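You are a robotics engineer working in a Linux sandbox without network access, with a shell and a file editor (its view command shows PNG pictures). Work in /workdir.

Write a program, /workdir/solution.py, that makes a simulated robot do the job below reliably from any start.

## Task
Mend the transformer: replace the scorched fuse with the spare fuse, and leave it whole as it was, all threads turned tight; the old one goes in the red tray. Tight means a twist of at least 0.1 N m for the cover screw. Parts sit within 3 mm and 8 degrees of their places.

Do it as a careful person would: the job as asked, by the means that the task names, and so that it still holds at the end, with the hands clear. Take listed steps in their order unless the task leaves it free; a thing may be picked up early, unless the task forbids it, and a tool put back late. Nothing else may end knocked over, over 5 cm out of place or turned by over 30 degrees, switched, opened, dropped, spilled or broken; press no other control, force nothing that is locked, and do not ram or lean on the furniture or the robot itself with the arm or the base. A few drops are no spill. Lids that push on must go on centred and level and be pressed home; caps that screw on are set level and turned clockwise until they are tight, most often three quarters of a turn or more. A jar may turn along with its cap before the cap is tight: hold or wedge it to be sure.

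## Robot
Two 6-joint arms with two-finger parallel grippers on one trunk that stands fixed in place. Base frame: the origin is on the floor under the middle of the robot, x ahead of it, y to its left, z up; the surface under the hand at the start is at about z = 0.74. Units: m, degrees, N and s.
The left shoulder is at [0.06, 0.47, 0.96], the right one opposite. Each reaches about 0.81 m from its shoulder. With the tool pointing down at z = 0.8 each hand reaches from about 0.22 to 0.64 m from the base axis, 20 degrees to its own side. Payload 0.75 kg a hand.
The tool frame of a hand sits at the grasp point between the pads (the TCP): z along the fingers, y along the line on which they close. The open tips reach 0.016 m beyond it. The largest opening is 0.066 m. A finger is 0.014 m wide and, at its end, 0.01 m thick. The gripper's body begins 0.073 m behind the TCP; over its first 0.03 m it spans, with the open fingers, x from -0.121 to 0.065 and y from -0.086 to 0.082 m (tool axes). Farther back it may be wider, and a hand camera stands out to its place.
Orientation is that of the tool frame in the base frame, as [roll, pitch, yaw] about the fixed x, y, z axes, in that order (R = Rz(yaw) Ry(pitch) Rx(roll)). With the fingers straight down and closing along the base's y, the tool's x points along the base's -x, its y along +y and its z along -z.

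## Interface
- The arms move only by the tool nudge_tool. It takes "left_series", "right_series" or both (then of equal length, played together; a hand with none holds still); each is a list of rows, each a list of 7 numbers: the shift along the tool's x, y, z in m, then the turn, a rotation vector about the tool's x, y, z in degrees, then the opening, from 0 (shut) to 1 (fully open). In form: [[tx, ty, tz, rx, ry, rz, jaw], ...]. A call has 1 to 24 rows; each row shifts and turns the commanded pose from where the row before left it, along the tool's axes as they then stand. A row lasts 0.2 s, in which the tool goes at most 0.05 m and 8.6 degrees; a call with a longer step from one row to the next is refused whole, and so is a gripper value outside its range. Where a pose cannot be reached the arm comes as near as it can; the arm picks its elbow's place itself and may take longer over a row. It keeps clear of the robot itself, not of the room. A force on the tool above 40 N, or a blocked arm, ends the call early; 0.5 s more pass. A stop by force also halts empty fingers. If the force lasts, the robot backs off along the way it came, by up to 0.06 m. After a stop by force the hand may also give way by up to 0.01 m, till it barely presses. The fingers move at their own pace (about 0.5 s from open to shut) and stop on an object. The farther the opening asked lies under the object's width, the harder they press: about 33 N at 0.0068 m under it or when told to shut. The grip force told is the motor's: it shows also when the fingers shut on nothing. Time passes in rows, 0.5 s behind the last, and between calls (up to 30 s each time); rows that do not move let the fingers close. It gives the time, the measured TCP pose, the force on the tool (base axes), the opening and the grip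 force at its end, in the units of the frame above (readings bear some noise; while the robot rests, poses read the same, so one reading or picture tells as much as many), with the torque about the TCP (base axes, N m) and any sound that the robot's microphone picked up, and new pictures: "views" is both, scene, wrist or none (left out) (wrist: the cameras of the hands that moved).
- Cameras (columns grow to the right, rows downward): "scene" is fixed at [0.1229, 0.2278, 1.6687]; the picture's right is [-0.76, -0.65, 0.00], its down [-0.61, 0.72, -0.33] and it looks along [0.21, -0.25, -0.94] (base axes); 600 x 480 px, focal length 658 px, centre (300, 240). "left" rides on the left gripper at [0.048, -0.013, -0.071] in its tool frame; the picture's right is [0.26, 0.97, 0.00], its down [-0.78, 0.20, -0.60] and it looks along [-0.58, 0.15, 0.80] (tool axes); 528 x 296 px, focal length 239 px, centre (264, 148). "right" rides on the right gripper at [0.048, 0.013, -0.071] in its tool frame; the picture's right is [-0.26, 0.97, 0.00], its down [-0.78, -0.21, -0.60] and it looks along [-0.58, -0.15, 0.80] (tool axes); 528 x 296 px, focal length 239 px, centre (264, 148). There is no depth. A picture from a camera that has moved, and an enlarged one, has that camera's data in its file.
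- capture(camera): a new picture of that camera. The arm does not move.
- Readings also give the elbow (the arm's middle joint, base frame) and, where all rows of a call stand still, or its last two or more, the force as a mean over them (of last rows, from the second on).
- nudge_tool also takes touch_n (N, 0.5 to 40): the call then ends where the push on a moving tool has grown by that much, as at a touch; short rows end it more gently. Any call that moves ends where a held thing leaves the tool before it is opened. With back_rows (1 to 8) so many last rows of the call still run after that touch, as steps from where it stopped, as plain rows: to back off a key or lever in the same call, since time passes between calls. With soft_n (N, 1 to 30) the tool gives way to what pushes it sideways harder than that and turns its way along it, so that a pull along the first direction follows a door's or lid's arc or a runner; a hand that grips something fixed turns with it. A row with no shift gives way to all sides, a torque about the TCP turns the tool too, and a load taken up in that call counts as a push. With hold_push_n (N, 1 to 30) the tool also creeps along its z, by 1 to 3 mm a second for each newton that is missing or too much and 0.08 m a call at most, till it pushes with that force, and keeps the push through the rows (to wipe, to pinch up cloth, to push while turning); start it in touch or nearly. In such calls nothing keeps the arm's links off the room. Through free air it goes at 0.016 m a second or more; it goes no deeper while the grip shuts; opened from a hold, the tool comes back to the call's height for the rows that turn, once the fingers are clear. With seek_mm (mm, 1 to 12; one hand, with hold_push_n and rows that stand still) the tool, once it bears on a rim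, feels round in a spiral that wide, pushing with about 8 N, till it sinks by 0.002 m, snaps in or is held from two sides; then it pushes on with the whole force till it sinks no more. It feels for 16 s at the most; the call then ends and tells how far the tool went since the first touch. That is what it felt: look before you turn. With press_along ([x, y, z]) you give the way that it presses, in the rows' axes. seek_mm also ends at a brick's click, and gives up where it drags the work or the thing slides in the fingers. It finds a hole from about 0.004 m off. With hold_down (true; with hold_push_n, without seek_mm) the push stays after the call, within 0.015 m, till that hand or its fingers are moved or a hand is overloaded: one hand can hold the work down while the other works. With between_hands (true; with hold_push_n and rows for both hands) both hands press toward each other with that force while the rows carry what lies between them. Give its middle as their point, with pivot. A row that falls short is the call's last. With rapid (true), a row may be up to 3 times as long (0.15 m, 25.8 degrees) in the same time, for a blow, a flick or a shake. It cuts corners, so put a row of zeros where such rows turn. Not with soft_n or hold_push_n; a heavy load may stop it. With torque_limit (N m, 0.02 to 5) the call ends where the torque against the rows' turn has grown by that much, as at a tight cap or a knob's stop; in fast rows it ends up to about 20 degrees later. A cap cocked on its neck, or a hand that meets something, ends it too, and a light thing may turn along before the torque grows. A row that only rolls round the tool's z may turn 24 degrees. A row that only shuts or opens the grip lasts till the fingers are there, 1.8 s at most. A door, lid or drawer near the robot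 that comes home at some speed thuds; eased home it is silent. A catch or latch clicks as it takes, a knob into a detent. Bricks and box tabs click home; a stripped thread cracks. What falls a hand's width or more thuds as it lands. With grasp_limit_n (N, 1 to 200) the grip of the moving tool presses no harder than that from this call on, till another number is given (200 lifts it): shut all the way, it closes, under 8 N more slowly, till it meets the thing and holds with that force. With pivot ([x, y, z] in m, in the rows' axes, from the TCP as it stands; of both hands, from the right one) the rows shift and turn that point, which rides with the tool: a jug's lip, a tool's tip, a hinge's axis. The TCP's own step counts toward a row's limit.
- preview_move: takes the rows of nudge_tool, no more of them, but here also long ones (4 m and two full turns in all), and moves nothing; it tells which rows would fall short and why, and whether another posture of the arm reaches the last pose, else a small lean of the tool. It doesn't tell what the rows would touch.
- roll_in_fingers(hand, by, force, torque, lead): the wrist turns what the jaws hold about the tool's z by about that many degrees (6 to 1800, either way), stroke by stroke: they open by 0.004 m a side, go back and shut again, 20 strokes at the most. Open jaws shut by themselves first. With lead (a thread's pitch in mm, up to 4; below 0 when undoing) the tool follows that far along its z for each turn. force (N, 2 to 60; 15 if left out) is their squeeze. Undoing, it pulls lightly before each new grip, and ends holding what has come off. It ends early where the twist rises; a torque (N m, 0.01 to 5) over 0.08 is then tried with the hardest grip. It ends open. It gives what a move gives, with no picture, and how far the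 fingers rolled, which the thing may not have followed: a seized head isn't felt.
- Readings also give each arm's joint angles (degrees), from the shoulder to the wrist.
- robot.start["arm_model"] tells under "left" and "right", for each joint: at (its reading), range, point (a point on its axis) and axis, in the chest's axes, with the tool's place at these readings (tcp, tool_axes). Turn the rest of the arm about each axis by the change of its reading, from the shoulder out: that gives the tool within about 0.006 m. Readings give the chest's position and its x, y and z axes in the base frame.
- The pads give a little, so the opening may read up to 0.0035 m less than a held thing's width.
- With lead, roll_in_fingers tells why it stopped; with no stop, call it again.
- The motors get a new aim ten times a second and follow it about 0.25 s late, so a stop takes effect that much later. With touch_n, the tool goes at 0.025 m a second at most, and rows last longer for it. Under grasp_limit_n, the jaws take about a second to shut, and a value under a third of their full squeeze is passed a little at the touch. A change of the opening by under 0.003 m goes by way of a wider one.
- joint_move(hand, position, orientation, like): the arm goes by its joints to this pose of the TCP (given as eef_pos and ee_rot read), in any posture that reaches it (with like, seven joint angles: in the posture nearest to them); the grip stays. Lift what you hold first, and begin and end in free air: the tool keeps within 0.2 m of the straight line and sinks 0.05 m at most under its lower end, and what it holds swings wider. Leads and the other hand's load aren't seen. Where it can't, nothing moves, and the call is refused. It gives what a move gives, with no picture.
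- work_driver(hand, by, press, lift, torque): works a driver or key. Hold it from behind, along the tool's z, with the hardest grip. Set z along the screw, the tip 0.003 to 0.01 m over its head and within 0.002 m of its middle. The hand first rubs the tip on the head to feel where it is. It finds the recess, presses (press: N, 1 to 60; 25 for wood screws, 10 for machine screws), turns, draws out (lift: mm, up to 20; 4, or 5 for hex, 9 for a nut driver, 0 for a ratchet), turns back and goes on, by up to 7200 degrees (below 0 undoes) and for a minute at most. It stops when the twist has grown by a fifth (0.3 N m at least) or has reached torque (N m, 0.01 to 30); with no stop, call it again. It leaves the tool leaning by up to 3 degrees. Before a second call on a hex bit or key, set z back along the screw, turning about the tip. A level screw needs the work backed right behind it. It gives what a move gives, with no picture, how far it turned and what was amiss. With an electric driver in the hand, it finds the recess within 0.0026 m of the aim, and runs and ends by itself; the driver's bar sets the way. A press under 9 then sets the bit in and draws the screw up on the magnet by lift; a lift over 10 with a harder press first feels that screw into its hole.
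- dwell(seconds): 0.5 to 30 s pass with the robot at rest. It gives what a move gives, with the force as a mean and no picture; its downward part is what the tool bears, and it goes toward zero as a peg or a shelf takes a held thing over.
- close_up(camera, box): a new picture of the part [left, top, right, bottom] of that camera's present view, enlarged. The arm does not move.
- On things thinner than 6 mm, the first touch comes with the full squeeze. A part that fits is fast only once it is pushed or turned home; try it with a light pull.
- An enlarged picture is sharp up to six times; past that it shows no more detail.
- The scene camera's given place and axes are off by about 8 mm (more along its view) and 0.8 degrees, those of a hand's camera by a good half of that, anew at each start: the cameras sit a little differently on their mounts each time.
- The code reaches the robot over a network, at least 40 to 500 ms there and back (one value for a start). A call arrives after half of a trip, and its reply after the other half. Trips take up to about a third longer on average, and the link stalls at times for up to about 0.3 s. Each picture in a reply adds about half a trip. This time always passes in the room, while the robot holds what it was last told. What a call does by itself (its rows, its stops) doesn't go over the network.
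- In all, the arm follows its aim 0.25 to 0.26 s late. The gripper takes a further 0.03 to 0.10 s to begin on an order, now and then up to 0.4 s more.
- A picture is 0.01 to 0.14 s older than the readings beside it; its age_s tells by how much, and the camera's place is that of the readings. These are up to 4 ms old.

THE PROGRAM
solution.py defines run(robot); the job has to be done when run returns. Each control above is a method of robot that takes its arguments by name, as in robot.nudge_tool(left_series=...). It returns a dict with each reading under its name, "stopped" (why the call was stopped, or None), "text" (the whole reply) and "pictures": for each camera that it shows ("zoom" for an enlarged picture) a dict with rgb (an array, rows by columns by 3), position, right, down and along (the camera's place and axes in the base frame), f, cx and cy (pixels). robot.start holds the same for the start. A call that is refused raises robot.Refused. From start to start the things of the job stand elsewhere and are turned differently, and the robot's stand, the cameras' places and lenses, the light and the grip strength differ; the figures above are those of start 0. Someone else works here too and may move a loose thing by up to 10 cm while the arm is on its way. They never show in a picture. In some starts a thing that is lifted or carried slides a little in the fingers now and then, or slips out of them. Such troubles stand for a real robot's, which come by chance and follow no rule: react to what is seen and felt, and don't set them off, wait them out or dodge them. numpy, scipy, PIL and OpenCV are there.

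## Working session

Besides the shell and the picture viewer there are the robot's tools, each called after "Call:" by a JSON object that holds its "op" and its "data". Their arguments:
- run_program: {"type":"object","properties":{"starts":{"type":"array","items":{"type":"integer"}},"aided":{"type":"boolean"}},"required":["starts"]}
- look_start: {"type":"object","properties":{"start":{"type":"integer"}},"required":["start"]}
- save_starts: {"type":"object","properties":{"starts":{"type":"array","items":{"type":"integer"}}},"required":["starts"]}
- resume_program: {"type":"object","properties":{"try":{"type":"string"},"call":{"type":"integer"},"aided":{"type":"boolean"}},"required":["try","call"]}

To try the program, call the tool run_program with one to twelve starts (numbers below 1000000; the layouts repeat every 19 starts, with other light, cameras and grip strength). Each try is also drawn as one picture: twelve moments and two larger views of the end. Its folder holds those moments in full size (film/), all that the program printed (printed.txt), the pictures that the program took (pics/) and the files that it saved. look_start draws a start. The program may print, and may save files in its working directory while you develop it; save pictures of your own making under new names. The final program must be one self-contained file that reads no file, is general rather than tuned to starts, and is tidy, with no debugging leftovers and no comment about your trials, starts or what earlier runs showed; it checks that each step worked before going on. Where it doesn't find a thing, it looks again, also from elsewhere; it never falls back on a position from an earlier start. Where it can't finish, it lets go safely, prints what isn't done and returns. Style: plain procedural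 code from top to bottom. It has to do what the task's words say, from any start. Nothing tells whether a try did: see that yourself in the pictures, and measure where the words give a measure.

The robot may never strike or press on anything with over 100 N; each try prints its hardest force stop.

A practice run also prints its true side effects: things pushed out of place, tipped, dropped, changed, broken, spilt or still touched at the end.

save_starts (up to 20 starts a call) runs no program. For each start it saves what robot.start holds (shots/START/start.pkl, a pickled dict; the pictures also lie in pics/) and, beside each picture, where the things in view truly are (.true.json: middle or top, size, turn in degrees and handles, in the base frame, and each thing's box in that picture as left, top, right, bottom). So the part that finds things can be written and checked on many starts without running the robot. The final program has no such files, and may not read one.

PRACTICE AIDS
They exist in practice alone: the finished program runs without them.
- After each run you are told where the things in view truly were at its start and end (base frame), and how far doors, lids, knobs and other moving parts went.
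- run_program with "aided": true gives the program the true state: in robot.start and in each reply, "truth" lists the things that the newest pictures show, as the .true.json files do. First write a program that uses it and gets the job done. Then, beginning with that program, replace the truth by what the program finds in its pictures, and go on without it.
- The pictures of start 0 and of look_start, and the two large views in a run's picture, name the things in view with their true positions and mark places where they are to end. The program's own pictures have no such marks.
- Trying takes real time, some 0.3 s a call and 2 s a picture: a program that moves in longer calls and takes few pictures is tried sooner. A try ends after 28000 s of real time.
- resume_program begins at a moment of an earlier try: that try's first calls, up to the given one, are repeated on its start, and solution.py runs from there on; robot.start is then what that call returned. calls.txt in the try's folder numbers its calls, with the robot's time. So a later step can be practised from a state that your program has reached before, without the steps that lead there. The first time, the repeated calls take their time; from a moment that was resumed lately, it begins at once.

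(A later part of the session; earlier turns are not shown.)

```bash
cd /workdir && cat src/75_cover*
```

```text
# ---------------------------------------------------------------- the cover

CLAMP = 0.66  # the full squeeze on the cover, yet too wide to catch the screw should the cover slip


def rise_by(hand, height, opening=None):
    """Straight up, as far as the arm allows."""
    move(hand, within_reach(hand, shift(z=height) @ tool(hand), 0.594), opening, step=0.015)


def gripping(hand):
    least, most = (48, 58) if S["load"][hand][0] == "cover" else (7, 13)
    return least * MM < width(hand) < most * MM


def check_grip(hand):
    if not gripping(hand):
        raise Failed(f"the {S['load'][hand][0]} slipped out of the fingers")


def take_load(hand, name, X):
    """Note that the fingers have shut on the thing at the pose X; they square it and centre it."""
    held = inv(tool(hand)) @ X
    x, y = unit(held[:3, 0] * [1, 0, 1]), [0, np.sign(held[1, 1]), 0]
    S["load"][hand] = (name, frame(np.c_[x, y, np.cross(x, y)], held[:3, 3] * [1, 0, 1]))
    S["origin"][name], S["where"][name] = S["where"][name], "hand"


def cover_in_hand(hand):
    """The cover's pose in the tool's frame, looked up anew in case it has slid or swung."""
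    check_grip(hand)
    view, guess = hand_view(hand), tool(hand) @ S["load"][hand][1]
    spread = [0.3 * MM, 0.5 * MM, 3 * MM, 1, 5, 1.5]
    X, share = fit([view], COVER, guess, spread)
    if share < 0.7:
        X, share = max((fit([view], COVER, guess @ shift(z=-slide * MM) @ turn(y=swing), spread)
                        for slide in (-4, 0, 4, 8, 12) for swing in range(-24, 25, 6)), key=lambda f: f[1])
    say("cover in hand", share, off(guess, X), st(hand), tr("cover")); note(model=COVER, X=X)  #D
    if share > 0.5:
        S["load"][hand] = ("cover", inv(tool(hand)) @ X)
    return S["load"][hand][1]


def cover_grip(hand):
    """The grip that suits both the cover where it is and its place on the base."""
    return max((COVER_GRIP, turn(z=180) @ COVER_GRIP),
               key=lambda G: min(ease(hand, S["place"][name] @ G, ["cover", "base"]) for name in ("cover", "base")))


def grip_cover(hand):
    """Shut the fingers across the cover's middle; returns its pose."""
    approach(hand, "cover", cover_grip(hand))
    grip = cover_grip(hand)
    travel(hand, S["place"]["cover"] @ shift(z=0.05) @ grip, OPEN)
    X = pinpoint(hand, "cover", COVER, 0.012, square_up=S["where"]["cover"] != "fallen")
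    settle(hand, X @ shift(z=0.028) @ grip, 1.5 * MM)
    X = pinpoint(hand, "cover", COVER, 0.004)
    move(hand, X @ shift(z=2 * MM) @ grip, step=0.012)
    sink(hand, X @ grip, 1.5 * MM, 3)
    X = pinpoint(hand, "cover", COVER, 0.004)
    play(hand, [(STILL, 0.85), (STILL, CLAMP)])
    return X


def take_cover(hand):
    take_load(hand, "cover", grip_cover(hand))
    S.setdefault("seat height", (tool(hand) @ cover_in_hand(hand))[2, 3])
    for height in (0.03, 0.037) if S["origin"]["cover"] == "base" else (0.018,):
        rise_by(hand, height)
        check_grip(hand)
    cover_in_hand(hand)


def cover_offset(hand, X):
    """Where the middle of the held cover is, seen from the pose X."""
    check_grip(hand)
    say("offset", off(X, tool(hand) @ S["load"][hand][1]), st(hand))  #D
    return (inv(X) @ tool(hand) @ S["load"][hand][1])[:3, 3]


def carry_cover(hand, X):
    """Carry the cover over the pose X and lower it most of the way. It is kept low, as a long fall would topple it."""
    held = S["load"][hand][1]
    skim(hand, X @ shift(z=0.022) @ inv(held), at(held, COVER_RIM), ["cover"])
    held = cover_in_hand(hand)
    height = np.clip(cover_offset(hand, X)[2], 0.02, 0.064)
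    settle(hand, X @ shift(z=height) @ inv(held), 1.5 * MM)
    for z in [z for z in (0.045, 0.03, 0.018) if z < height]:
        stopped = move(hand, X @ shift(z=z) @ inv(held), step=0.005, touch_n=20)
        held = cover_in_hand(hand)
        if lean(tool(hand) @ held) > 4 or (stopped and cover_offset(hand, X)[2] > z + 5 * MM):
            raise Failed("the cover meets something on its way down")


def press_cover(hand, X):
    """Lower the cover until it bears; returns how high above the pose X that is."""
    play(hand, [(STILL, CLAMP)] * 10, hold_push_n=4)
    play(hand, [(STILL, CLAMP)] * 4, hold_push_n=1)
    cover_in_hand(hand)
    return cover_offset(hand, X)[2]


def release_cover(hand, where):
    X = tool(hand) @ S["load"].pop(hand)[1]
    play(hand, [(STILL, 0.85), (STILL, OPEN)])
    S["where"]["cover"] = where
    remember("cover", level(X[:2, 3], X[2, 3], heading(X)))
    rise_by(hand, 0.045)
    pinpoint(hand, "cover", COVER, 0.012)
    say("released", tr("cover", "base", "screw"))  #D


def park_cover(hand):
    """Stand the held cover on the table; if the base turns out to hang under it, take both back."""
    spot = parking_place(hand, inv(S["load"][hand][1]))
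    spot[2, 3] = S["seat height"] - 5 * MM
    carry_cover(hand, spot)
    if any(press_cover(hand, spot) < 7 * MM for _ in range(2)) or S["origin"]["cover"] != "base":
        return release_cover(hand, "fallen" if S["origin"]["cover"] == "fallen" else "table")
    rise_by(hand, 0.05)
    carry_cover(hand, S["place"]["base"])
    press_cover(hand, S["place"]["base"])
    release_cover(hand, "base")
    S["rise"] = THREAD - 2 * MM
    raise Failed("the cover cannot be put down")


def cover_upright(hand):
    """Whether the face that is up has the hole, or the screw, in its middle."""
    approach(hand, "cover", cover_grip(hand))
    travel(hand, within_reach(hand, S["place"]["cover"] @ shift(z=0.05) @ cover_grip(hand) @ shift(x=0.02)), OPEN)
    X = pinpoint(hand, "cover", COVER, 0.012)
    view = close_view(hand, X[:3, 3], 0.04)
    grid = np.mgrid[-14:14.5:0.5, -14:14.5:0.5, 0:1].reshape(3, -1).T * MM
    shade = np.log(sample(view["colour"], project(view, at(X, grid))) + 0.1)
    odd = norm(shade - np.median(shade, 0), axis=1) > 0.5
    say("upright", odd[norm(grid, axis=1) < 7 * MM].mean(), odd[norm(grid, axis=1) > 11 * MM].mean(), tr("cover", "screw")); note(model=COVER, X=X)  #D
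    return odd[norm(grid, axis=1) < 7 * MM].mean() > 0.08 + odd[norm(grid, axis=1) > 11 * MM].mean()


def roll_cover(hand):
    """Lean the held cover sideways on its edge and let it fall over onto its next face."""
    spot = rolling_place(hand, inv(S["load"][hand][1]))
    spot[2, 3] = S["seat height"] - 5 * MM
    carry_cover(hand, spot)
    go_by(hand, [], shift(z=0.022) @ spot @ ROLLED @ inv(S["load"][hand][1]))
    check_grip(hand)
    say("leaning", off(spot @ ROLLED, tool(hand) @ S["load"][hand][1]), reading(hand, "joint angles"))  #D
    bear_down(hand, 14)
    hand_view(hand); say("borne", off(spot @ ROLLED, tool(hand) @ S["load"][hand][1]), st(hand), tr("cover"))  #D
    del S["load"][hand]
    S["place"]["cover"], S["where"]["cover"] = spot @ shift(y=55 * MM), "fallen"
    play(hand, [(STILL, 0.9), (STILL, OPEN)] + [(shift(z=-z * MM), OPEN) for z in (0, 4, 8, 12, 16, 20, 30, 50)])
    rise_by(hand, 0.04)


def recover_cover(hand):
    """See how a fallen cover lies. Unless it is back on the base, roll it until it is upright and park it."""
    for _ in range(8):
        upright = cover_upright(hand)
        if upright and norm(S["place"]["cover"][:2, 3] - S["place"]["base"][:2, 3]) < 0.018:
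            S["where"]["cover"] = "base"
            return
        take_cover(hand)
        if upright:
            park_cover(hand)
            S["where"]["cover"] = "table"
            return
        roll_cover(hand)
    raise Failed("the cover does not come upright")


def open_transformer(hand):
    """Undo the screw, lift the cover with the loose screw in it, and stand it on the table."""
    if S["where"]["cover"] == "fallen":
        recover_cover(hand)
    if S["where"]["cover"] == "base":
        if S["rise"] < THREAD:
            loosen_screw(hand)
        take_cover(hand)
        park_cover(hand)


def hover(hand, X):
    """Hold the cover over the pose X, with the tip of the hanging screw just clear of the post."""
    for _ in range(8):
        x, y, z = cover_offset(hand, X)
        goal = X @ shift(z=np.clip(z - 0.5 * MM, 11 * MM, max(12 * MM, z - 3 * MM))) @ inv(S["load"][hand][1])
        if z < 9.8 * MM:
            creep(hand, shift(z=16 * MM - z) @ tool(hand), step=1.5 * MM)
        elif np.hypot(x, y) > 0.7 * MM or z > 13.5 * MM or lean(inv(goal) @ tool(hand)) > 1.5:
            creep(hand, goal, step=1 * MM)
        else:
            break


def screw_in_hand(hand, rise):
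    """How far the screw's head lies from the middle of the held cover, if taken to stand this high."""
    return find_head(hand, tool(hand) @ S["load"][hand][1], rise, rise > 0)[2]


def seat_cover(hand, X):
    """Lower the cover so that it slides over the base and the screw's tip drops into the post. If the cover
    hangs on an edge, or the tip lands beside the bore and the screw leans, raise it for another go."""
    for nudge in ((0, 0), (0, 0), (0, 1), (0, -1), (1, 0), (-1, 0)):
        aim = X @ shift(*np.array(nudge) * MM)
        if cover_offset(hand, X)[2] < 9.8 * MM:
            creep(hand, shift(z=17 * MM - cover_offset(hand, X)[2]) @ tool(hand), step=1.5 * MM)
        hanging = screw_in_hand(hand, 0.0)
        say("hanging", hanging * 1e3)  #D
        hover(hand, aim @ shift(*-hanging))
        for _ in range(2):
            if cover_offset(hand, X)[2] > 4.8 * MM:
                creep(hand, aim @ shift(z=3.5 * MM) @ inv(S["load"][hand][1]), step=1 * MM)
        if lean(tool(hand) @ cover_in_hand(hand)) > 2.2 or cover_offset(hand, X)[2] > 5.5 * MM:
            say("hung", tr("screw", "cover", "base"))  #D
            continue
        leaning = screw_in_hand(hand, THREAD - cover_offset(hand, X)[2])
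        say("peck", leaning * 1e3, tr("screw", "cover", "base"))  #D
        if norm(leaning) < 3 * MM and abs(press_cover(hand, X)) < 2.5 * MM:
            leaning = screw_in_hand(hand, THREAD)
            say("down", leaning * 1e3, tr("screw", "cover", "base"))  #D
            if norm(leaning) < 3 * MM:
                return
    raise Failed("the cover does not go down over the base with its screw in the post")


def close_transformer(hand):
    """Put the cover back. The base is measured from the posture in which the hand will set the cover on it."""
    open_transformer(hand)
    if S["screw in doubt"]:
        restore_screw(hand)
    S["screw in doubt"] = True  # should this go wrong
    find_base(hand)
    for height in (0.045, 0.018):
        travel(hand, S["place"]["base"] @ shift(z=height) @ cover_grip(hand), OPEN)
        X = pinpoint(hand, "base", BASE, 0.006, square_up=True)
    X, zero = level(X[:2, 3], S["seat height"], heading(X)), S["zero"][hand].copy()
    close_view(hand, X[:3, 3], 0.04); note(model=BASE, X=X)  #D
    say("seat", X[:3, 3] * 1e3, S["place"]["base"][2, 3] * 1e3, tr("base"))  #D
    take_cover(hand)
    S["zero"][hand] = zero
    carry_cover(hand, X)
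    seat_cover(hand, X)
    release_cover(hand, "base")
    S["rise"] = THREAD


def turn_back(hand):
    """The loose transformer may have turned along with its screw: slide it round to face as it did."""
    for _ in range(3):
        drift = wrap(2 * (S["facing"] - heading(S["place"]["cover"]))) / 2
        if abs(drift) < 15:
            return
        X = grip_cover(hand)
        play(hand, spin(-drift, CLAMP, 3), hold_push_n=2)
        set_jaws(hand, OPEN)
        rise_by(hand, 0.045)
        remember("cover", X @ turn(z=drift))
        inspect_screw(hand, 0.0)
    raise Failed("the transformer does not turn back")
```

```bash
cd /workdir && cat src/20_models.py src/50_arm.py src/60_plan.py
```

```text
# ---------------------------------------------------------------- shapes of the things (mm)

WARMTH = {"brass": 2, "copper": 2, "wood": 2, "red": 3, "orange": 3, "blue": -2}
LIGHTNESS = {"black": 0, "iron": 1, "plate": 2, "metal": 2, "white": 4}


def corners(x0, x1, y0, y1, z0, z1, r=0.0):
    (x0, x1), (y0, y1) = sorted((x0, x1)), sorted((y0, y1))
    return np.array([[x, y, z] for x in (x0 + r, x1 - r) for y in (y0 + r, y1 - r) for z in (z0 + r, z1 - r)])


def prism(r, z0, z1, sides=20):
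    angles = np.arange(sides) * 2 * np.pi / sides
    return np.array([[r * np.cos(a), r * np.sin(a), z] for a in angles for z in (z0, z1)])


def solid(points, stuff, r=0.0, outlined=True):
    """The convex hull of the points, rounded off by r."""
    planes = np.unique(ConvexHull(points * MM).equations.round(7), axis=0)
    planes[:, 3] -= r * MM
    return dict(points=points * MM, planes=planes, stuff=stuff, r=r * MM, outlined=outlined)


def block(x0, x1, y0, y1, z0, z1, stuff, r=0.0, outlined=True):
    return solid(corners(x0, x1, y0, y1, z0, z1, r), stuff, r, outlined)


def rounded_plan(x, y, r, z0, z1):
    return np.vstack([prism(r, z0, z1, 12) + [sx * (x - r), sy * (y - r), 0] for sx in (1, -1) for sy in (1, -1)])


def placed(model, T, **changes):
    return [dict(part, points=at(T, part["points"]), planes=part["planes"] @ inv(T), **changes) for part in model]


def finger_tip(width, side, length):
    return np.array([[x + dx * d, side * (width / MM / 2 + y + dy * d), 16 - d] for d in (0, length)
                     for x, dx in ((8.9, 0.206), (-0.9, -0.312)) for y, dy in ((0, 0.077), (1.45, 0.431))]) * MM


# The transformer's frame: origin in the middle of the seated cover's top, x toward the terminal block.
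SEAT = shift(37.4 * MM, 0, -28 * MM)  # the fuse in its clips
COVER = [block(-65.5, 65.5, -27, 27, -55, 0, "blue", 1.5)]
HEAD = [solid(np.r_[prism(5.5, 2.2, 2.8), prism(4, 2.8, 4)], "metal")]  # of the cover screw, less its mirroring side
SCREW = [solid(np.r_[prism(5.5, -2, 0.8), prism(4, 0.8, 2)], "metal"), solid(prism(2.9, -14, -2), "metal")]
BASE = [block(-68, 96, -29, 29, -60, -55, "plate"),
        solid(np.r_[corners(-62.5, 62.5, -23.5, 23.5, -55, -49), corners(-60.3, 60.3, -21.3, 21.3, -49, -47)], "black"),
        solid(prism(5.7, -47, -3, 6), "brass"),
        block(-57.6, -11.2, -9, 9, -47, -8, "iron"),
        block(-53, -17, -21, 21, -45, -17, "copper", 6, outlined=False),
        block(73, 92, -22, 22, -55, -42, "white", outlined=False)]
for end in (1, -1):
    BASE += [block(37.4 + end * 10.2, 37.4 + end * 22.8, -8.1, 8.1, -47, -33, "white", 0.6),
             block(37.4 + end * 19.85, 37.4 + end * 21.75, -7.5, 7.5, -33, -26.3, "brass", 0.3),
             block(37.4 + end * 11.8, 37.4 + end * 20.3, 5.65, 7.5, -33, -26.3, "brass", 0.3),
             block(37.4 + end * 11.8, 37.4 + end * 20.3, -5.65, -7.5, -33, -26.3, "brass", 0.3)]
FUSE = [solid(prism(r, x0, x1)[:, [2, 0, 1]], stuff)
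        for r, x0, x1, stuff in ((5.0, -10.4, 10.4, "white"), (5.3, 10.4, 19, "metal"), (5.3, -19, -10.4, "metal"))]
PLAIN_FUSE = [solid(prism(5.2, -19, 19)[:, [2, 0, 1]], "metal")]  # for when its caps look as light as its body
SCORCHED = [solid(prism(5.2, -19, 19)[:, [2, 0, 1]], "black")]
BOARD = [block(-27.3, 62.7, -20, 20, -24, -12, "wood")]  # the fuse rest, from the middle of the fuse on it
REST = BOARD + FUSE + [solid(prism(5.3, 19, 19.2)[:, [2, 0, 1]], "wood")]  # the fuse's end mirrors the board
TRAY = [solid(rounded_plan(55, 40, 10, -24, 0), "red")]
STAND = [block(-40, 40, -40, 40, -66, 0, "wood")]


# ---------------------------------------------------------------- the arms

JOINTS = [0, 1, 3, 4, 5, 6]
SLACK = np.radians([0.22, 1.65, 0.5, 0.15, 0.3, 0.22])  # how far friction lets each joint's aim reverse unanswered
OPEN, AJAR, NARROW, SHUT = 1.0, 0.4, 0.3, 0.0
STILL = np.eye(4)
TIPS = 16 * MM  # from the TCP to the fingertips


def reading(hand, name):
    return S["now"][f"{hand}_{name}"]


def read_pose(hand):
    axes = Rotation.from_euler("xyz", reading(hand, "ee_rot"), degrees=True).as_matrix()
    return frame(axes, reading(hand, "eef_pos"))


def tool(hand):
    """The tool's pose, corrected for what is known of the joints' zero errors."""
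    return advanced(read_pose(hand), jacobian(hand) @ S["zero"][hand])


def width(hand):
    return reading(hand, "gripper_width")


def push(hand):
    """The upward force on the tool."""
    return reading(hand, "force")[2]


def heard(word):
    return any(word in line for line in S["sounds"])


def shoulder(hand):
    return np.array(S["model"][hand]["point"][1]) + S["now"]["chest position"]


def bearing(hand, point):
    """The direction from the shoulder to a point (degrees)."""
    d = point[:2] - shoulder(hand)[:2]
    return np.degrees(np.arctan2(d[1], d[0]))


def wrist_roll(hand, T):
    """The last joint's angle at this pose of the tool."""
    return wrap(180 + bearing(hand, T[:3, 3]) - heading(T))


def stretch(hand, T):
    """How far the wrist is from the shoulder; the arm is straight at 0.61 m."""
    return norm(at(T, [0, 0, -0.2]) - shoulder(hand))


def within_reach(hand, T, limit=0.575):
    """The pose, leaned outward about the TCP as far as it takes to reach it."""
    a = np.radians(bearing(hand, T[:3, 3]))
    for angle in range(0, 46):
        leaned = frame(turn(angle * np.sin(a), -angle * np.cos(a))[:3, :3] @ T[:3, :3], T[:3, 3])
        if stretch(hand, leaned) <= limit:
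            break
    return leaned


def jacobian(hand):
    model, T, points, axes = S["model"][hand], np.eye(4), [], []
    for j in JOINTS:
        point, axis = np.array(model["point"][j]), unit(np.array(model["axis"][j]))
        points.append(at(T, point))
        axes.append(T[:3, :3] @ axis)
        T = T @ shift(*point) @ turn(*axis * (reading(hand, "joint angles")[j] - model["at"][j])) @ shift(*-point)
    return np.r_[np.cross(axes, at(T, model["tcp"]) - np.array(points)).T, np.transpose(axes)]


def gap(A, B):
    """From pose A to pose B, in the base frame's axes."""
    return np.r_[B[:3, 3] - A[:3, 3], rotvec(B[:3, :3] @ A[:3, :3].T)]


def advanced(T, d):
    return frame(rot(d[3:]) @ T[:3, :3], T[:3, 3] + d[:3])


def between(A, B, step=0.04, degrees=8.0):
    """Poses from A (left out) to B, no farther apart than a row may go."""
    d = gap(A, B)
    n = max(1, int(np.ceil(max(norm(d[:3]) / step, np.degrees(norm(d[3:])) / degrees))))
    return [advanced(A, d * k / n) for k in range(1, n + 1)]


def play(hand, path, **options):
    """Run through (pose, opening) pairs, the poses being relative to the hand's present aim.
    Returns why the arm stopped early, or None."""
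    T, rows = np.eye(4), []
    for B, opening in path:
        x = untwist(inv(T) @ B)
        row = np.r_[x[:3].round(4), np.degrees(x[3:]).round(1)]
        T = T @ twist(np.r_[row[:3], np.radians(row[3:])])
        rows.append([*map(float, row), round(float(opening), 3)])
    S["sounds"] = []
    for i in range(0, len(rows), 24):
        S["now"] = S["robot"].nudge_tool(**{hand + "_series": rows[i:i + 24]}, **options)
        S["jaw"][hand] = rows[i:i + 24][-1][6]
        S["sounds"] += [line for line in S["now"]["text"].split("\n") if "heard" in line]
        shorts(hand)  #D
        if S["now"]["stopped"]:
            say("STOPPED", S["now"]["stopped"])  #D
            break
    return S["now"]["stopped"]


def set_jaws(hand, opening, rows=2, **options):
    return play(hand, [(STILL, opening)] * rows, **options)


def move(hand, goal, opening=None, via=(), step=0.04, rest=1, take_up=1.0, **options):
    """Take the hand from where it is measured to be to the goal, making up for the joints' friction."""
    opening = S["jaw"][hand] if opening is None else opening
    start, J = read_pose(hand), jacobian(hand)
    stations = [start] + [advanced(T, -J @ S["zero"][hand]) for T in (*via, goal)]
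    last = stations[-2]
    wanted = np.linalg.solve(J, gap(last, stations[-1]))
    extra = (np.sign(wanted) * SLACK / 2 - S["slack"][hand]) * np.clip(abs(wanted) / np.radians(0.1), 0, 1) * take_up
    stations[-1] = advanced(stations[-1], J @ extra)
    if not via and abs(extra[1]) > SLACK[1] / 3:
        stations.insert(1, advanced(start, J @ extra))
    poses = [T for A, B in zip(stations, stations[1:]) for T in between(A, B, step)]
    stopped = play(hand, [(inv(start) @ T, opening) for T in poses + poses[-1:] * rest], **options)
    done = np.linalg.solve(J, gap(last, read_pose(hand)))
    note(move=np.degrees([S["slack"][hand], wanted, extra, done]), hand=hand, stretch=stretch(hand, start), F=reading(hand, "force"))  #D
    slack = np.clip(S["slack"][hand] + wanted + extra - done, -SLACK / 2, SLACK / 2)
    S["slack"][hand] = np.where(abs(done) > np.radians(0.3), np.sign(done) * SLACK / 2, slack)
    return stopped


def creep(hand, goal, opening=None, step=3 * MM, **options):
    """A short move that leaves out the two joints that scatter most; the tool leans a little instead."""
    J, joints, axes = jacobian(hand), [1, 3, 4, 5], [0, 1, 2, 5]
    turns = np.linalg.solve(J[np.ix_(axes, joints)], gap(tool(hand), goal)[axes])
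    leaning = advanced(tool(hand), J[:, joints] @ turns)
    return move(hand, leaning if lean(inv(goal) @ leaning) < 1.5 else goal, opening, step=step, **options)


def settle(hand, goal, within=1 * MM, tries=3, opening=None):
    """Close in on the goal in free air; the height counts half."""
    for _ in range(tries):
        d = gap(tool(hand), goal)
        if norm(d[:3] * [1, 1, 0.5]) < within and norm(d[3:]) < np.radians(0.8):
            break
        move(hand, goal, opening, take_up=1.0 if norm(d[:3]) > 5 * MM else 0.7)


def sink(hand, goal, within=1 * MM, tries=4):
    """Close in on the goal without ever going up, so that the shoulder stays ready to press down."""
    for _ in range(tries):
        d = gap(tool(hand), goal)
        if norm(d[:2]) < within and d[2] > -1.5 * MM:
            break
        creep(hand, shift(z=min(0.0, -0.4 * MM - d[2])) @ goal, step=1.5 * MM)


def bear_down(hand, rows, **options):
    """Creep straight down until the leaning hand, or what it holds, bears."""
    play(hand, [(STILL, S["jaw"][hand])] * rows, hold_push_n=2, press_along=list(-tool(hand)[2, :3]), **options)


def drag(hand, name, distance, **options):
    """Draw the thing that the fingers bear on away from the trunk; returns the shift made. The soft arm trails
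    under the load, so its aim runs ahead and is taken back in the end."""
    start, aimed = tool(hand), 0.0

    def slide(length):
        T = tool(hand)
        play(hand, [(inv(T) @ B, S["jaw"][hand]) for B in between(T, shift(length) @ T, 2.5 * MM)], **options)
        return length

    for _ in range(5):
        left = distance - gap(start, tool(hand))[0]
        if left > 3 * MM:
            aimed += slide(min(left, 0.015))
            say("drawn", gap(start, tool(hand)) * K, st(hand))  #D
    made = gap(start, tool(hand))[:2]
    slide(0.7 * (made[0] - aimed))
    S["drawn"][name] = S["drawn"].get(name, 0.0) + made[0]
    return shift(*made)


def hand_view(hand, picture=None):
    picture = picture or S["robot"].capture(camera=hand)["pictures"][hand]
    return make_view(picture, tool(hand) @ S["mount"][hand], tool(hand), width(hand))


def close_view(hand, point, size):
    """An enlarged picture about a point, at least size (m) high."""
    C = at(inv(tool(hand) @ S["mount"][hand]), point)
    lens = S["lens"][hand]
    full = np.array([lens["cx"], lens["cy"]])
    half = full * np.clip(size / 2 * lens["f"] / C[2] / full[1], 1 / 6, 1)
    middle = np.clip(pixels(lens, C), half, 2 * full - half)
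    box = [int(round(b)) for b in (*(middle - half), *(middle + half))]
    return hand_view(hand, S["robot"].close_up(camera=hand, box=box)["pictures"]["zoom"])


def straighten(hand, X):
    """X is the seen pose of a thing that stands level: put its lean down to the wrist's zero errors."""
    before, axes = tool(hand), jacobian(hand)[3:5, 3:5]
    error = np.cross(X[:3, 2], [0, 0, 1])[:2]
    S["zero"][hand][3:5] += np.linalg.solve(axes.T @ axes + 0.01 * np.eye(2), axes.T @ error)
    S["skew"][hand] = jacobian(hand) @ S["zero"][hand]
    X = tool(hand) @ inv(before) @ X
    return level(X[:2, 3], X[2, 3], heading(X))


def locate(view, model, guess, radius, tilt=1.0, heave=4 * MM):
    """Search round the guess, then fit; a weak fit is tried again from places nearby.
    Returns the pose and the share of its edges found."""
    def best(starts):
        spread = [max(radius, 4 * MM)] * 2 + [heave, tilt, tilt, 4]
        return max((fit([view], model, X, spread) for X in starts), key=lambda f: f[1])

    X, share = best([search(view, model, guess, radius, (-4, 0, 4))[0], guess])
    if share < 0.8:
        near = level(X[:2, 3], guess[2, 3], heading(guess))
        Y, better = best([near @ shift(x * MM, 0, z * heave) for x in (-5, 0, 5) for z in (-1.2, 0, 1.2)])
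        if better > share + 0.05:
            say("better", share, better, off(X, Y))  #D
            X, share = Y, better
    say("locate", share, off(guess, X)); note(model=model, X=X)  #D
    return X, share


# ---------------------------------------------------------------- keeping clear of things

# Boxes round each thing, in its own frame: x from, x to, half the width, height above the table
BOXES = {"base": [(-0.068, 0.096, 0.029, 0.06)],
         "cover": [(-0.066, 0.066, 0.027, 0.062)],
         "tray": [(-0.055, 0.055, 0.04, 0.024)],
         "rest": [(-0.028, 0.063, 0.02, 0.03)],
         "stand": [(-0.04, 0.04, 0.04, 0.066), (-0.022, 0.022, 0.022, 0.215)],
         "spare": [(-0.019, 0.019, 0.006, 0.011)],
         "scorched": [(-0.019, 0.019, 0.006, 0.011)]}
OUTLINE = np.array([(-121, -25), (-121, 25), (-30, 86), (30, 86), (65, 35), (65, -35), (30, -86), (-30, -86)]) * MM
BODY = np.array([[*scale * (a + t * (b - a)), -z] for a, b in zip(OUTLINE, np.roll(OUTLINE, 1, 0))
                 for t in (0, 0.33, 0.67) for scale, z in ((0.6, 0.073), (1, 0.073), (1, 0.12), (1, 0.17))])
FINGERS = np.vstack([finger_tip(0.026, side, length) for side in (1, -1) for length in (30, 60)])
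COVER_RIM = np.array([[x, y, -55] for x in np.linspace(-66, 66, 7) for y in (-27, 0, 27)]) * MM
NOTHING = np.zeros((0, 3))
# Balls round one side of the shut gripper that the robot keeps off its trunk (centre, radius); two ride on the finger
BALLS = np.array([[1, 5, 10, 34], [0, 6, -45, 54], [3, 42, -102, 70], [-118, 10, -115, 31], [55, 0, -92, 37]]) * MM


def room(points, ignore=()):
    """The least distance from the points to the things on the table."""
    least = 1.0
    for name, X in S["place"].items():
        if name not in ignore:
            x, y, z = at(inv(level(X[:2, 3], TABLE, heading(X))), points).T
            for x0, x1, half, top in BOXES[name]:
                out = np.c_[np.maximum(x0 - x, x - x1), abs(y) - half, z - top]
                least = min(least, (norm(out.clip(0), axis=1) + out.max(1).clip(None, 0)).min())
    return least


def footprint(name):
    """Points round a thing, at the height of the table."""
    X = S["place"][name]
    outline = [[x, y, 0] for x0, x1, half, _ in BOXES[name] for x in np.linspace(x0, x1, 5) for y in (half, -half)]
    return at(level(X[:2, 3], TABLE, heading(X)), outline)


def trunk_room(hand, T, opening=AJAR):
    """How far the gripper stays from where the robot would stop it at the front or the top of its trunk."""
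    balls = BALLS + np.outer([1, 1, 0, 0, 0], [0, 0.033 * opening, 0, 0])
    balls = np.r_[balls, balls * [1, -1, 1, 1]]
    out = at(advanced(T, -S["skew"][hand]), balls[:, :3])[:, [0, 2]] - S["trunk"]
    return (norm(out.clip(0), axis=1) - balls[:, 3]).min()


def shortfall(hand, name, grips, ignore):
    """How far to draw a thing away from the trunk so that the hand has room at these (pose, opening) pairs."""
    distance, most = 0.0, 0.035 - S["drawn"].get(name, 0.0)
    while (distance < most and min(trunk_room(hand, shift(distance) @ T, opening) for T, opening in grips) < 0.012
           and room(footprint(name) + [distance, 0, 0], ignore) > 0.006):
        distance += 1 * MM
    say("shortfall", name, distance, S["place"][name][0, 3], S["skew"][hand][:3] * 1e3)  #D
    return distance


def elbow(hand, T):
    wrist, root = at(T, [0, 0, -0.2]), shoulder(hand)
    along = unit(wrist - root)
    bend = np.sqrt(max(0.0, 0.306 ** 2 - (stretch(hand, T) / 2) ** 2))
    return (wrist + root) / 2 + bend * unit([0, 0, 1] - along[2] * along)


def arm_points(hand, T, load=NOTHING):
    """Points on the gripper, on its load and under the forearm."""
    forearm = np.linspace(at(T, [0, 0, -0.2]), elbow(hand, T), 8) - [0, 0, 0.04]
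    return np.r_[at(T, np.r_[BODY, FINGERS, load]), forearm]


def ease(hand, T, ignore=()):
    """The hand's room at a pose, less a toll for a stretched arm and a wound-up wrist; below 0 it is no use."""
    reach, roll = stretch(hand, T), abs(wrist_roll(hand, T))
    if reach > 0.592 or roll > 150:
        return -reach - roll / 1000
    space = min(room(arm_points(hand, T), ignore), trunk_room(hand, T), 0.04)
    return space - 0.4 * max(0.0, reach - 0.555) - roll * 3e-5


def ease_leaning(hand, T, ignore):
    """As ease, with a toll for a wrist that is nearly straight or bent far."""
    bend = np.degrees(np.arccos(unit(at(T, [0, 0, -0.2]) - elbow(hand, T)) @ T[:3, 2]))
    toll = 2e-3 * max(0.0, abs(bend - 70) - 40) + 1e-3 * max(0.0, abs(wrist_roll(hand, T)) - 125)
    return ease(hand, T, ignore) - toll


def best_grip(hand, name, grip, ignore=()):
    """The grip (the tool's pose in the thing's frame) or its half-turned twin, whichever comes easier."""
    return max((grip, turn(z=180) @ grip), key=lambda G: ease(hand, S["place"][name] @ G, (name, *ignore)))


def fuse_grip(pitch=0):
    """Fingers across the fuse's middle; a pitch leans the wrist back along the fuse for more reach."""
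    return DOWN @ turn(y=-pitch) @ shift(-pitch * 0.22 * MM, 0, -11.5 * MM)


COVER_GRIP = shift(z=-3 * MM) @ DOWN
ROLLED = shift(0, 27 * MM, -55 * MM) @ turn(x=-58) @ shift(0, -27 * MM, 55 * MM)  # the cover, just past its balance


def free_spots(hand):
    """Points in the hand's reach on the strip of table that the things stand on, and the strip's limits."""
    xs = np.concatenate([footprint(name)[:, 0] for name in ("base", "tray", "rest")])
    near, far = np.clip(min(xs), 0.21, 0.31), max(xs)
    grid = np.array([(x, y) for x in np.arange(max(near + 0.02, 0.26), far - 0.02, 0.01)
                     for y in np.arange(-0.5, 0.5, 0.015)])
    reach = norm(grid - shoulder(hand)[:2], axis=1)
    return grid[(reach > 0.25) & (reach < 0.59)], near, far


def detour(xy):
    """A toll for a spot that is far from the base or behind the screwdriver."""
    base, stand = (S["place"][name][:2, 3] for name in ("base", "stand"))
    return 0.05 * norm(xy - base) + 0.15 * max(0.0, 0.15 - norm(np.linspace(base, xy, 8) - stand, axis=1).min())


def parking_place(hand, grip):
    """Where to stand the cover: with room round it, close to the base, and out of the way of the fuses
    and of the rest, should that have to be drawn away from the trunk."""
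    spots, near, far = free_spots(hand)
    tray, options = S["place"]["tray"][:2, 3], []
    drawn = [max(0.0, 0.26 - S["place"]["rest"][0, 3]) * (S["where"]["spare"] == "rest"), 0, 0]
    for xy in spots:
        if room(np.array([[*xy, TABLE]]), ["cover"]) < 0.035:
            continue
        for swing in range(-90, 91, 15):
            X = level(xy, TABLE + 55 * MM, heading(S["place"]["cover"]) + swing)
            rim = at(X, COVER_RIM)
            if near - 0.005 < rim[:, 0].min() and rim[:, 0].max() < far + 0.01:
                toll = detour(xy) + 0.06 * max(0.0, 0.25 - norm(xy - tray)) + 3e-5 * abs(swing)
                space = min(room(rim, ["cover"]), room(rim - drawn, set(S["place"]) - {"rest"}), 0.045)
                options.append((space - toll, toll, X))
    options.sort(key=lambda option: -option[0])
    rated = [(min(score, ease(hand, X @ grip, ["cover"]) + 0.005 - toll), X) for score, toll, X in options[:1000]]
    if not rated:
        raise Failed("there is no room to put the cover down")
    say("parking", max(r[0] for r in rated), len(options))  #D
    return max(rated, key=lambda option: option[0])[1]


def rolling_place(hand, grip):
    """Where the held cover can be rolled over sideways, with room for it to land and for the leaning hand."""
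    spots, near, far = free_spots(hand)

    def rating(X):
        body = at(X @ ROLLED @ grip, BODY)
        swept = np.r_[at(X, COVER_RIM), at(X @ shift(y=0.06), COVER_RIM), body[body[:, 2] < TABLE + 0.05]]
        inside = min(swept[:, 0].min() - near + 0.04, far + 0.04 - swept[:, 0].max(), 0.55 - abs(swept[:, 1]).max())
        space = min(inside, room(swept, ["cover"]), ease(hand, X @ grip, ["cover"]))
        return min(space, ease_leaning(hand, X @ ROLLED @ grip, ["cover"])) - detour(X[:2, 3])

    X = max((level(xy, TABLE + 55 * MM, yaw) for xy in spots[::3] for yaw in range(0, 360, 20)), key=rating)
    say("rolling place", rating(X), X[:3, 3], heading(X), wrist_roll(hand, X @ grip))  #D
    if rating(X) < -0.025:
        raise Failed("there is no room to roll the cover over")
    return X


def relay_place(hand, other, pitch, name):
    """Where a fuse can lie for one hand to take it upright and the other at the pitch: (ease, pose)."""
    best = (-9.0, None)
    for xy in free_spots(hand)[0]:
        toll = detour(xy) + 0.5 * max(0.0, 0.055 - room(np.array([[*xy, TABLE]]), [name]))
        if 0.04 - toll > best[0] and norm(xy - shoulder(other)[:2]) < 0.7:
            for swing in (0, 30, -30):
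                X = level(xy, TABLE + 5.3 * MM, bearing(other, xy) + 180 + swing)
                score = ease(other, X @ fuse_grip(pitch), [name])
                if score - toll > best[0]:
                    score = min(score, max(ease(hand, X @ turn(z=flip) @ fuse_grip(), [name]) for flip in (0, 180)))
                    best = max(best, (score - toll, X), key=lambda option: option[0])
    return best


def release_pose(hand, held):
    """The easiest pose from which a fuse, held so, drops well inside the tray: (ease, pose)."""
    tray, options = S["place"]["tray"], []
    for x, y in [(x, y) for x in (0, -0.022, 0.022) for y in (0, -0.01, 0.01)]:
        point = at(tray, [x, y, 6 * MM])
        for roll in (0, -30, 30, -60, 60):
            for limit in (0.56, 0.575, 0.588):
                upright = level(point[:2], point[2], bearing(hand, point) + 180 - roll) @ DOWN
                T = within_reach(hand, upright, limit - 0.01) @ shift(*-held[:3, 3])
                options.append((ease(hand, T, ["tray", "scorched"]) - 0.3 * np.hypot(x, y) - 2e-4 * lean(T), T))
    return max(options, key=lambda option: option[0])


def viewpoint(hand, point):
    """A pose from which the hand's camera sees the point beyond the shut fingers."""
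    yaw = bearing(hand, point) + 180
    poses = [level(point[:2], point[2], yaw - roll) @ DOWN @ turn(y=-pitch) @ shift(0.02, 0, -0.17)
             for pitch in range(0, 46, 5) for roll in (0, -30, 30, -60, 60)]
    return max(poses, key=lambda T: ease(hand, T) - 2e-4 * lean(T))


def past_trunk(T, point):
    """The pose, swung outward about a point on the table until the trunk does not hide that from the camera."""
    for angle in range(0, 41, 2):
        swung = shift(*point) @ turn(y=angle) @ shift(*-point) @ T
        if at(swung, [0.048, 0, -0.071])[0] + point[0] > 0.41:
            break
    return swung


def raised(T, z):
    return shift(z=max(0.0, z - T[2, 3])) @ T


def crossing(hand, A, B):
    """Poses from A, over the hand, to B, with the wrist turning the way that its range allows."""
    roll = reading(hand, "joint angles")[6] * (1 if hand == "right" else -1)
    roll += wrap(wrist_roll(hand, A) - roll)
    swing = bearing(hand, B[:3, 3]) - bearing(hand, A[:3, 3]) + roll - wrist_roll(hand, B)
    first, last = (gap(level(T[:2, 3], T[2, 3], heading(T)) @ DOWN, T) for T in (A, B))
    poses = []
    for t in np.linspace(0, 1, int(max(norm(B[:3, 3] - A[:3, 3]) / 0.038, abs(swing) / 7.5)) + 2):
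        p = A[:3, 3] + t * (B[:3, 3] - A[:3, 3])
        upright = level(p[:2], p[2], heading(A) + t * swing) @ DOWN
        poses.append(within_reach(hand, advanced(upright, first + t * (last - first)), 0.588))
    return poses


def clearance(hand, T, load, ignore):
    return min(room(arm_points(hand, T, load), ignore), trunk_room(hand, T, OPEN) + 0.015)


def go_by(hand, route, goal, opening=None):
    if move(hand, goal, opening, via=route):
        raise Failed(f"the {hand} arm was stopped on its way: {S['now']['stopped']}")


def skim(hand, goal, load, ignore):
    """Across to the goal at its own height, rising only where things are in the way, and ending over it if need be."""
    stations = crossing(hand, shift(z=goal[2, 3] - tool(hand)[2, 3]) @ tool(hand), goal)
    poses = stations[:1] + [T for A, B in zip(stations, stations[1:]) for T in between(A, B, 0.013, 4)]
    lifts = [max(np.arange(0, 0.15, 0.005),
                 key=lambda z: min(clearance(hand, shift(z=z) @ T, load, ignore), 0.02) - 0.1 * z) for T in poses]
    route = [within_reach(hand, shift(z=max(lifts[max(0, i - 1):i + 2])) @ T, 0.59) for i, T in enumerate(poses)]
    say("skim", goal[:3, 3], (np.array(lifts) * 1e3).round().astype(int))  #D
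    go_by(hand, route[:-1], route[-1])


def travel(hand, goal, opening=None, ignore=(), make_way=True):
    """Up, across and down to the goal, no higher than the things on the way make it needful.
    The other hand is first sent out of the way."""
    if S["at work"] - {hand} and make_way:
        stand_by(HANDS[hand == "left"])
    S["at work"].add(hand)
    routes = []
    for z in np.arange(0.80, 1.03, 0.02):
        route = crossing(hand, raised(tool(hand), z), raised(goal, z))
        space = min(clearance(hand, T, NOTHING, ignore) for T in route)
        routes.append((min(space, 0.025) - 0.03 * z, route))
        if space >= 0.025:
            break
    route = max(routes, key=lambda option: option[0])[1]
    say("travel", hand, goal[:3, 3], "z", min(T[2, 3] for T in route), "room", max(r[0] for r in routes) + 0.024)  #D
    if norm(route[-1][:3, 3] - goal[:3, 3]) < MM:
        route = route[:-1]
    go_by(hand, route, within_reach(hand, goal, 0.594), opening)


def stand_by(hand):
    if hand in S["at work"]:
        point = np.array([0.25, 0.36 if hand == "left" else -0.36])
        travel(hand, level(point, 1.05, bearing(hand, point) + 180) @ DOWN, make_way=False)
        S["at work"].remove(hand)


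def clear_hands():
    for hand in HANDS:
        stand_by(hand)
```

```bash
cd /workdir && cat src/90_run.py dev/g13.py dev/main.py; cat src/65_look.py
```

```text
# ---------------------------------------------------------------- the job

def begin(robot):
    start = robot.start
    S.clear()
    S.update(robot=robot, now=start, model=start["arm_model"], sounds=[], place={}, mount={}, load={}, ground={})
    S.update(rise=0.0, misses=0, snapped=False, trunk=np.array([0.15, 0.814]), drawn={})
    S["lens"] = {hand: {key: start["pictures"][hand][key] for key in ("f", "cx", "cy")} for hand in HANDS}
    S["jaw"] = {hand: OPEN for hand in HANDS}
    for key in ("slack", "zero", "skew"):
        S[key] = {hand: np.zeros(6) for hand in HANDS}
    S["where"] = {"cover": "base", "scorched": "clips", "spare": "rest"}
    S["home"], S["origin"] = dict(S["where"]), {}
    S["at work"], S["screw in doubt"] = set(HANDS), False


def working_hand():
    """Of the hands that reach the transformer with ease, the one nearer to the spare."""
    reach = {hand: stretch(hand, S["place"]["cover"] @ DOWN) for hand in HANDS}
    able = [hand for hand in HANDS if reach[hand] < 0.535] or [min(HANDS, key=reach.get)]
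    return min(able, key=lambda hand: stretch(hand, S["place"]["spare"] @ DOWN))


def find_things(_):
    for hand in HANDS:
        move(hand, within_reach(hand, raised(tool(hand), 1.05)))
    survey(["cover", "tray", "rest", "stand"])
    S["hand"] = working_hand()
    say("hand", S["hand"])  #D


def note_loss(hand):
    """A thing has slipped out of the fingers: back to where it was taken from, or onto what lay under it."""
    name, held = S["load"].pop(hand)
    X = tool(hand) @ held
    if name == "cover":
        S["where"][name], S["screw in doubt"] = "fallen", True
    elif norm(X[:2, 3] - S["place"][name][:2, 3]) < 0.015:
        S["where"][name] = S["origin"][name]
        return
    else:
        S["where"][name] = "table"
    S["place"][name] = level(X[:2, 3], THINGS[name]["z"], heading(X))


def regroup():
    """After a mishap: put down what is still held and lift the hands clear."""
    for hand in sorted(S["at work"]):
        if hand in S["load"] and not gripping(hand):
            note_loss(hand)
        if hand not in S["load"]:
            set_jaws(hand, max(S["jaw"][hand], AJAR))
        rise_by(hand, 0.045)
        if hand in S["load"] and S["load"][hand][0] == "cover":
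            park_cover(hand)
        elif hand in S["load"]:
            lay_fuse(hand, relay_place(hand, hand, 0, S["load"][hand][0])[1])


def attempt(step):
    """Try a step a few times; True once it has passed its checks."""
    for count in range(6):
        try:
            if count:
                regroup()
            step(S.get("hand"))
            return True
        except (Failed, S["robot"].Refused) as trouble:
            print(f"{step.__name__}: {trouble}")
            say("TROUBLE", step.__name__, trouble, tr("cover", "base", "screw", "spare", "scorched", "tray"))  #D
    return False


def let_go():
    """Lower whatever is still held until it bears, and open the fingers."""
    for hand in list(S["load"]):
        move(hand, shift(z=TABLE + TIPS - tool(hand)[2, 3]) @ tool(hand), step=0.005, touch_n=15)
        set_jaws(hand, OPEN)
        del S["load"][hand]
        rise_by(hand, 0.06)


def withdraw():
    for action in (regroup, let_go, clear_hands):
        try:
            action()
        except (Failed, S["robot"].Refused) as trouble:
            print(f"{action.__name__}: {trouble}")


STEPS = [(find_things, "find the things"),
         (open_transformer, "undo the screw and take the cover off"),
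         (bin_old_fuse, "put the scorched fuse in the tray"),
         (fit_spare, "fit the spare fuse"),
         (close_transformer, "put the cover back"),
         (tighten_screw, "tighten the cover screw"),
         (turn_back, "leave the transformer facing as it did")]


def run(robot):
    begin(robot)
    for i, (step, _) in enumerate(STEPS):
        mark(step.__name__)  #D
        if not attempt(step):
            print("Not done: " + "; ".join(words for _, words in STEPS[i:]))
            break
    withdraw()
def _topple(hand):
    home=S['place']['cover'].copy()
    for k in range(4):
        take_cover(hand)
        held=S['load'][hand][1]; v=0.02
        T=level(home[:2,3],home[2,3]+.08,heading(S['place']['cover']))@inv(held)
        d=S['place']['cover'][:3,1]; d=d*np.sign(d[0])
        move(hand,shift(z=.06)@tool(hand)); move(hand,shift(*-d*v*2.5)@T)
        A=tool(hand)
        play(hand,[(inv(A)@shift(*d*v*i)@A,CLAMP if i<2 else OPEN) for i in range(1,6)])
        note_loss(hand); set_jaws(hand,OPEN); rise_by(hand,0.05); hand_view(hand); scene_view()
        say('DROP',tr('cover','screw'))
        t=[t for k,t in DEV['truth'].items() if k.endswith('cover')][0]
        if t['tilt']>20: return
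def _rec(hand): open_transformer(hand); say('RECOVERED',tr('cover','screw'))
STEPS=STEPS[:2]+[(_topple,'drops'),(_rec,'rec')]
_run=run
@spied
def run(robot):
    import traceback
    try: _run(robot)
    except Exception as e:
        say('EXC',' < '.join(f'{f.name}:{f.lineno}' for f in traceback.extract_tb(e.__traceback__)[::-1]),repr(e)); print('EXC',repr(e))
# ---------------------------------------------------------------- keeping track of the things

def scene_view():
    picture = S["robot"].capture(camera="scene")["pictures"]["scene"]
    axes = Rotation.from_matrix(np.c_[picture["right"], picture["down"], picture["along"]]).as_matrix()
    return make_view(picture, frame(axes, picture["position"]))


def remember(name, X):
    """Note a thing's place; the base goes with a seated cover, and the spare with its rest.
    If the base turns out to face the other way, so does the cover that came off it."""
    if name == "base" and abs(wrap(heading(X) - heading(S["place"]["base"]))) > 90:
        S["place"]["cover"] = S["place"]["cover"] @ turn(z=180)
    S["place"][name] = X
    if name == "cover" and S["where"]["cover"] == "base":
        S["place"]["base"] = X
    if name == "rest" and S["where"]["spare"] == "rest":
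        S["place"]["spare"] = X
    return X


def recognise(name, views):
    """Note where the views show the thing; False if they do not."""
    seen = [sighting for view in views for sighting in sightings(view, name)]
    if name in FUSES:
        seen = [(score, X) for score, X in seen if room(X[None, :3, 3], [*FUSES, "rest"]) > 0]
    score, X = max(seen, key=lambda s: s[0], default=(0.0, None))
    say("recognise", name, sorted((round(s[0], 2) for s in seen), reverse=True)[:6], X if X is None else X[:3, 3])  #D
    if score < 0.5:
        return False
    note(model=THINGS[name]["model"], X=X)  #D
    middle = np.mean([Y[:3, 3] for s, Y in seen if s > 0.7 * score and norm(Y[:2, 3] - X[:2, 3]) < 0.06], 0)
    yaw, period = heading(X), THINGS[name]["period"]
    if name in S["place"]:
        yaw += period * round((heading(S["place"][name]) - yaw) / period)
    remember(name, level(middle[:2], middle[2], yaw))
    return True


OVERVIEWS = ((0.3, 1.08, 22, (0.32, 0.12)), (0.36, 1.02, 30, (0.42, 0.2)))


def overview(x, z, pitch, ys):
    """Views of the whole table from the fixed camera and from every free hand."""
    clear_hands()
    views = [scene_view()]
    for hand in [hand for hand in HANDS if hand not in S["load"]]:
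        shots = []
        for y in ys:
            pose = shift(x, y if hand == "left" else -y, z) @ turn(y=pitch) @ turn(z=180) @ DOWN
            travel(hand, within_reach(hand, pose), OPEN)
            shots.append((S["robot"].capture(camera=hand)["pictures"][hand], tool(hand)))
        if hand not in S["mount"]:
            pictures = [S["robot"].start["pictures"][hand]] + [picture for picture, _ in shots]
            mount, share = max((calibrate(some, hand, width(hand)) for some in (pictures, pictures[1:2], pictures[2:])),
                               key=lambda f: round(f[1], 1))
            say("mount", hand, share, off(nominal_mount(hand), mount))  #D
            if share < 0.7:
                raise Failed(f"the {hand} camera does not show the fingertips clearly")
            S["mount"][hand] = mount
        views += [make_view(picture, T @ S["mount"][hand], T, width(hand)) for picture, T in shots]
        stand_by(hand)
    return views


def survey(names):
    """Look the table over until all these things are found."""
    for sweep in OVERVIEWS:
        views = overview(*sweep)
        names = [name for name in names if not recognise(name, views)]
        if not names:
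            return
    raise Failed("cannot find the " + " or the ".join(names))


def approach(hand, name, grip):
    """Bring the open hand over the thing, following it if it has been moved."""
    for height, back in ((0.1, 0.04), (0.14, 0.07), (0.08, 0.01), (0.12, 0.09)):
        before = S["place"][name]
        pose = past_trunk(shift(z=height) @ before @ grip @ shift(x=back), before[:3, 3])
        travel(hand, within_reach(hand, pose), OPEN)
        if not recognise(name, [hand_view(hand)]):
            survey([name])
        elif norm(S["place"][name][:2, 3] - before[:2, 3]) < 0.05:
            return
    raise Failed(f"cannot get a good look at the {name}")


def pinpoint(hand, name, model, radius, view=None, square_up=False, heave=4 * MM):
    """Fix the pose of a thing from close by. With square_up it also serves as a level for the wrist."""
    X, share = locate(view or hand_view(hand), model, S["place"][name], radius, 3.0 if square_up else 0.5, heave)
    if share < (0.47 if radius > 0.006 else 0.3):
        raise Failed(f"the {name} is not where it was")
    return remember(name, straighten(hand, X) if square_up else level(X[:2, 3], X[2, 3], heading(X)))


def look_at_tray(hand):
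    """Find the tray from close by, following it if it has been moved; returns the view."""
    for _ in range(4):
        before = S["place"]["tray"][:3, 3]
        travel(hand, viewpoint(hand, before), ignore=FUSES)
        view = hand_view(hand)
        if not recognise("tray", [view]):
            survey(["tray"])
        elif norm(S["place"]["tray"][:2, 3] - before[:2]) < 0.05:
            return view
    raise Failed("cannot get a good look at the tray")


def tray_filled(view):
    """Whether a patch of the tray's floor as large as a good part of a fuse is not red."""
    floor = np.array([[x, y, -19] for x in range(-48, 49, 2) for y in range(-33, 34, 2)]) * MM
    uv = project(view, at(S["place"]["tray"], floor))
    colour = sample(view["colour"], uv[in_sight(view, uv)])
    redness = colour[:, 0] / colour[:, 1].clip(0.02)
    say("tray filled", 4 * (redness < 0.62 * np.median(redness)).sum(), tr("scorched", "tray"))  #D
    return 4 * (redness < 0.62 * np.median(redness)).sum() > 50


def head_edges(view, X, model):
    points, normals = silhouette(view, inv(view["camera"]) @ X, model[0], 3.0)
    seen = in_sight(view, project(view, at(X, points)))
    return points[seen], normals[seen], np.tile([1, 0], (seen.sum(), 1))


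def find_head(hand, cover, rise, loose):
    """An enlarged view of the screw's head, its pose there, and how far it lies from the cover's middle
    if taken to stand this high. A loose screw, out of its thread, may lean."""
    view = close_view(hand, at(cover, [0, 0, rise]), 0.036)
    grid = np.arange(-9, 10, 3) * MM
    spread = [3 * MM, 3 * MM, 4 * MM, *[12 if loose else 0.1] * 2, 0.1]
    fits = [fit([view], HEAD, cover @ shift(x, y, rise), spread, (5, 3, 2, 2), head_edges)
            for x in grid for y in grid if np.hypot(x, y) < 10 * MM]
    X, share = max(fits, key=lambda f: f[1])
    note(model=HEAD, X=X, guess=cover @ shift(z=rise), loose=loose, share=share)  #D
    if share < 0.4:
        raise ScrewUnseen("the cover screw is not to be seen")
    head = ground(view, project(view, at(X, [0, 0, 3 * MM])), cover[2, 3] + rise + 3 * MM)
    return view, X, at(inv(cover), head)[:2]


def cross_angle(view, X):
    """The angle of the cross in the screw's head against the cover, from 0 to 90 degrees."""
    angles = np.radians(np.arange(0, 360, 3))
    star = np.array([[[r * np.cos(a), r * np.sin(a), 4 * MM] for a in angles] for r in np.arange(1.2, 2.9, 0.4) * MM])
    best = (-9.0, 0)
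    for x in np.linspace(-0.6, 0.6, 5) * MM:
        for y in np.linspace(-0.6, 0.6, 5) * MM:
            light = np.log(sample(view["traits"], project(view, at(X, star + [x, y, 0])))[..., 1] + 0.05).mean(0)
            depth = np.minimum(np.roll(light, 11), np.roll(light, -11)) - light
            arms = sum(np.roll(depth, k) for k in (-2, -1, 0, 1, 2)).reshape(4, 30).mean(0)
            best = max(best, (arms.max(), 3 * arms.argmax()))
    return best[1]


def inspect_screw(hand, rise):
    """Look at the screw from along the cover. Returns how high its head stands if it is upright,
    and how far it leans out if it stands as high as expected."""
    grip = best_grip(hand, "cover", COVER_GRIP, ["base"])
    travel(hand, within_reach(hand, S["place"]["cover"] @ shift(z=0.045) @ grip @ shift(x=0.045), 0.588), OPEN)
    cover = pinpoint(hand, "cover", COVER, 0.012, square_up=True)
    view, _, offset = find_head(hand, cover, rise + 0.8 * MM, rise > 4 * MM)
    ray = np.r_[offset, rise + 3.8 * MM] - at(inv(cover), view["camera"][:3, 3])
    height = rise - ray[2] * (offset @ ray[:2]) / (ray[:2] @ ray[:2])
    say("inspect", height * 1e3, offset * 1e3, tr("screw", "cover"))  #D
    return height, offset


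def screw_astray(hand, rise):
    """Whether the loose screw has tipped over or left its hole."""
    try:
        return norm(inspect_screw(hand, rise)[1]) > 3 * MM
    except ScrewUnseen:
        return True
```

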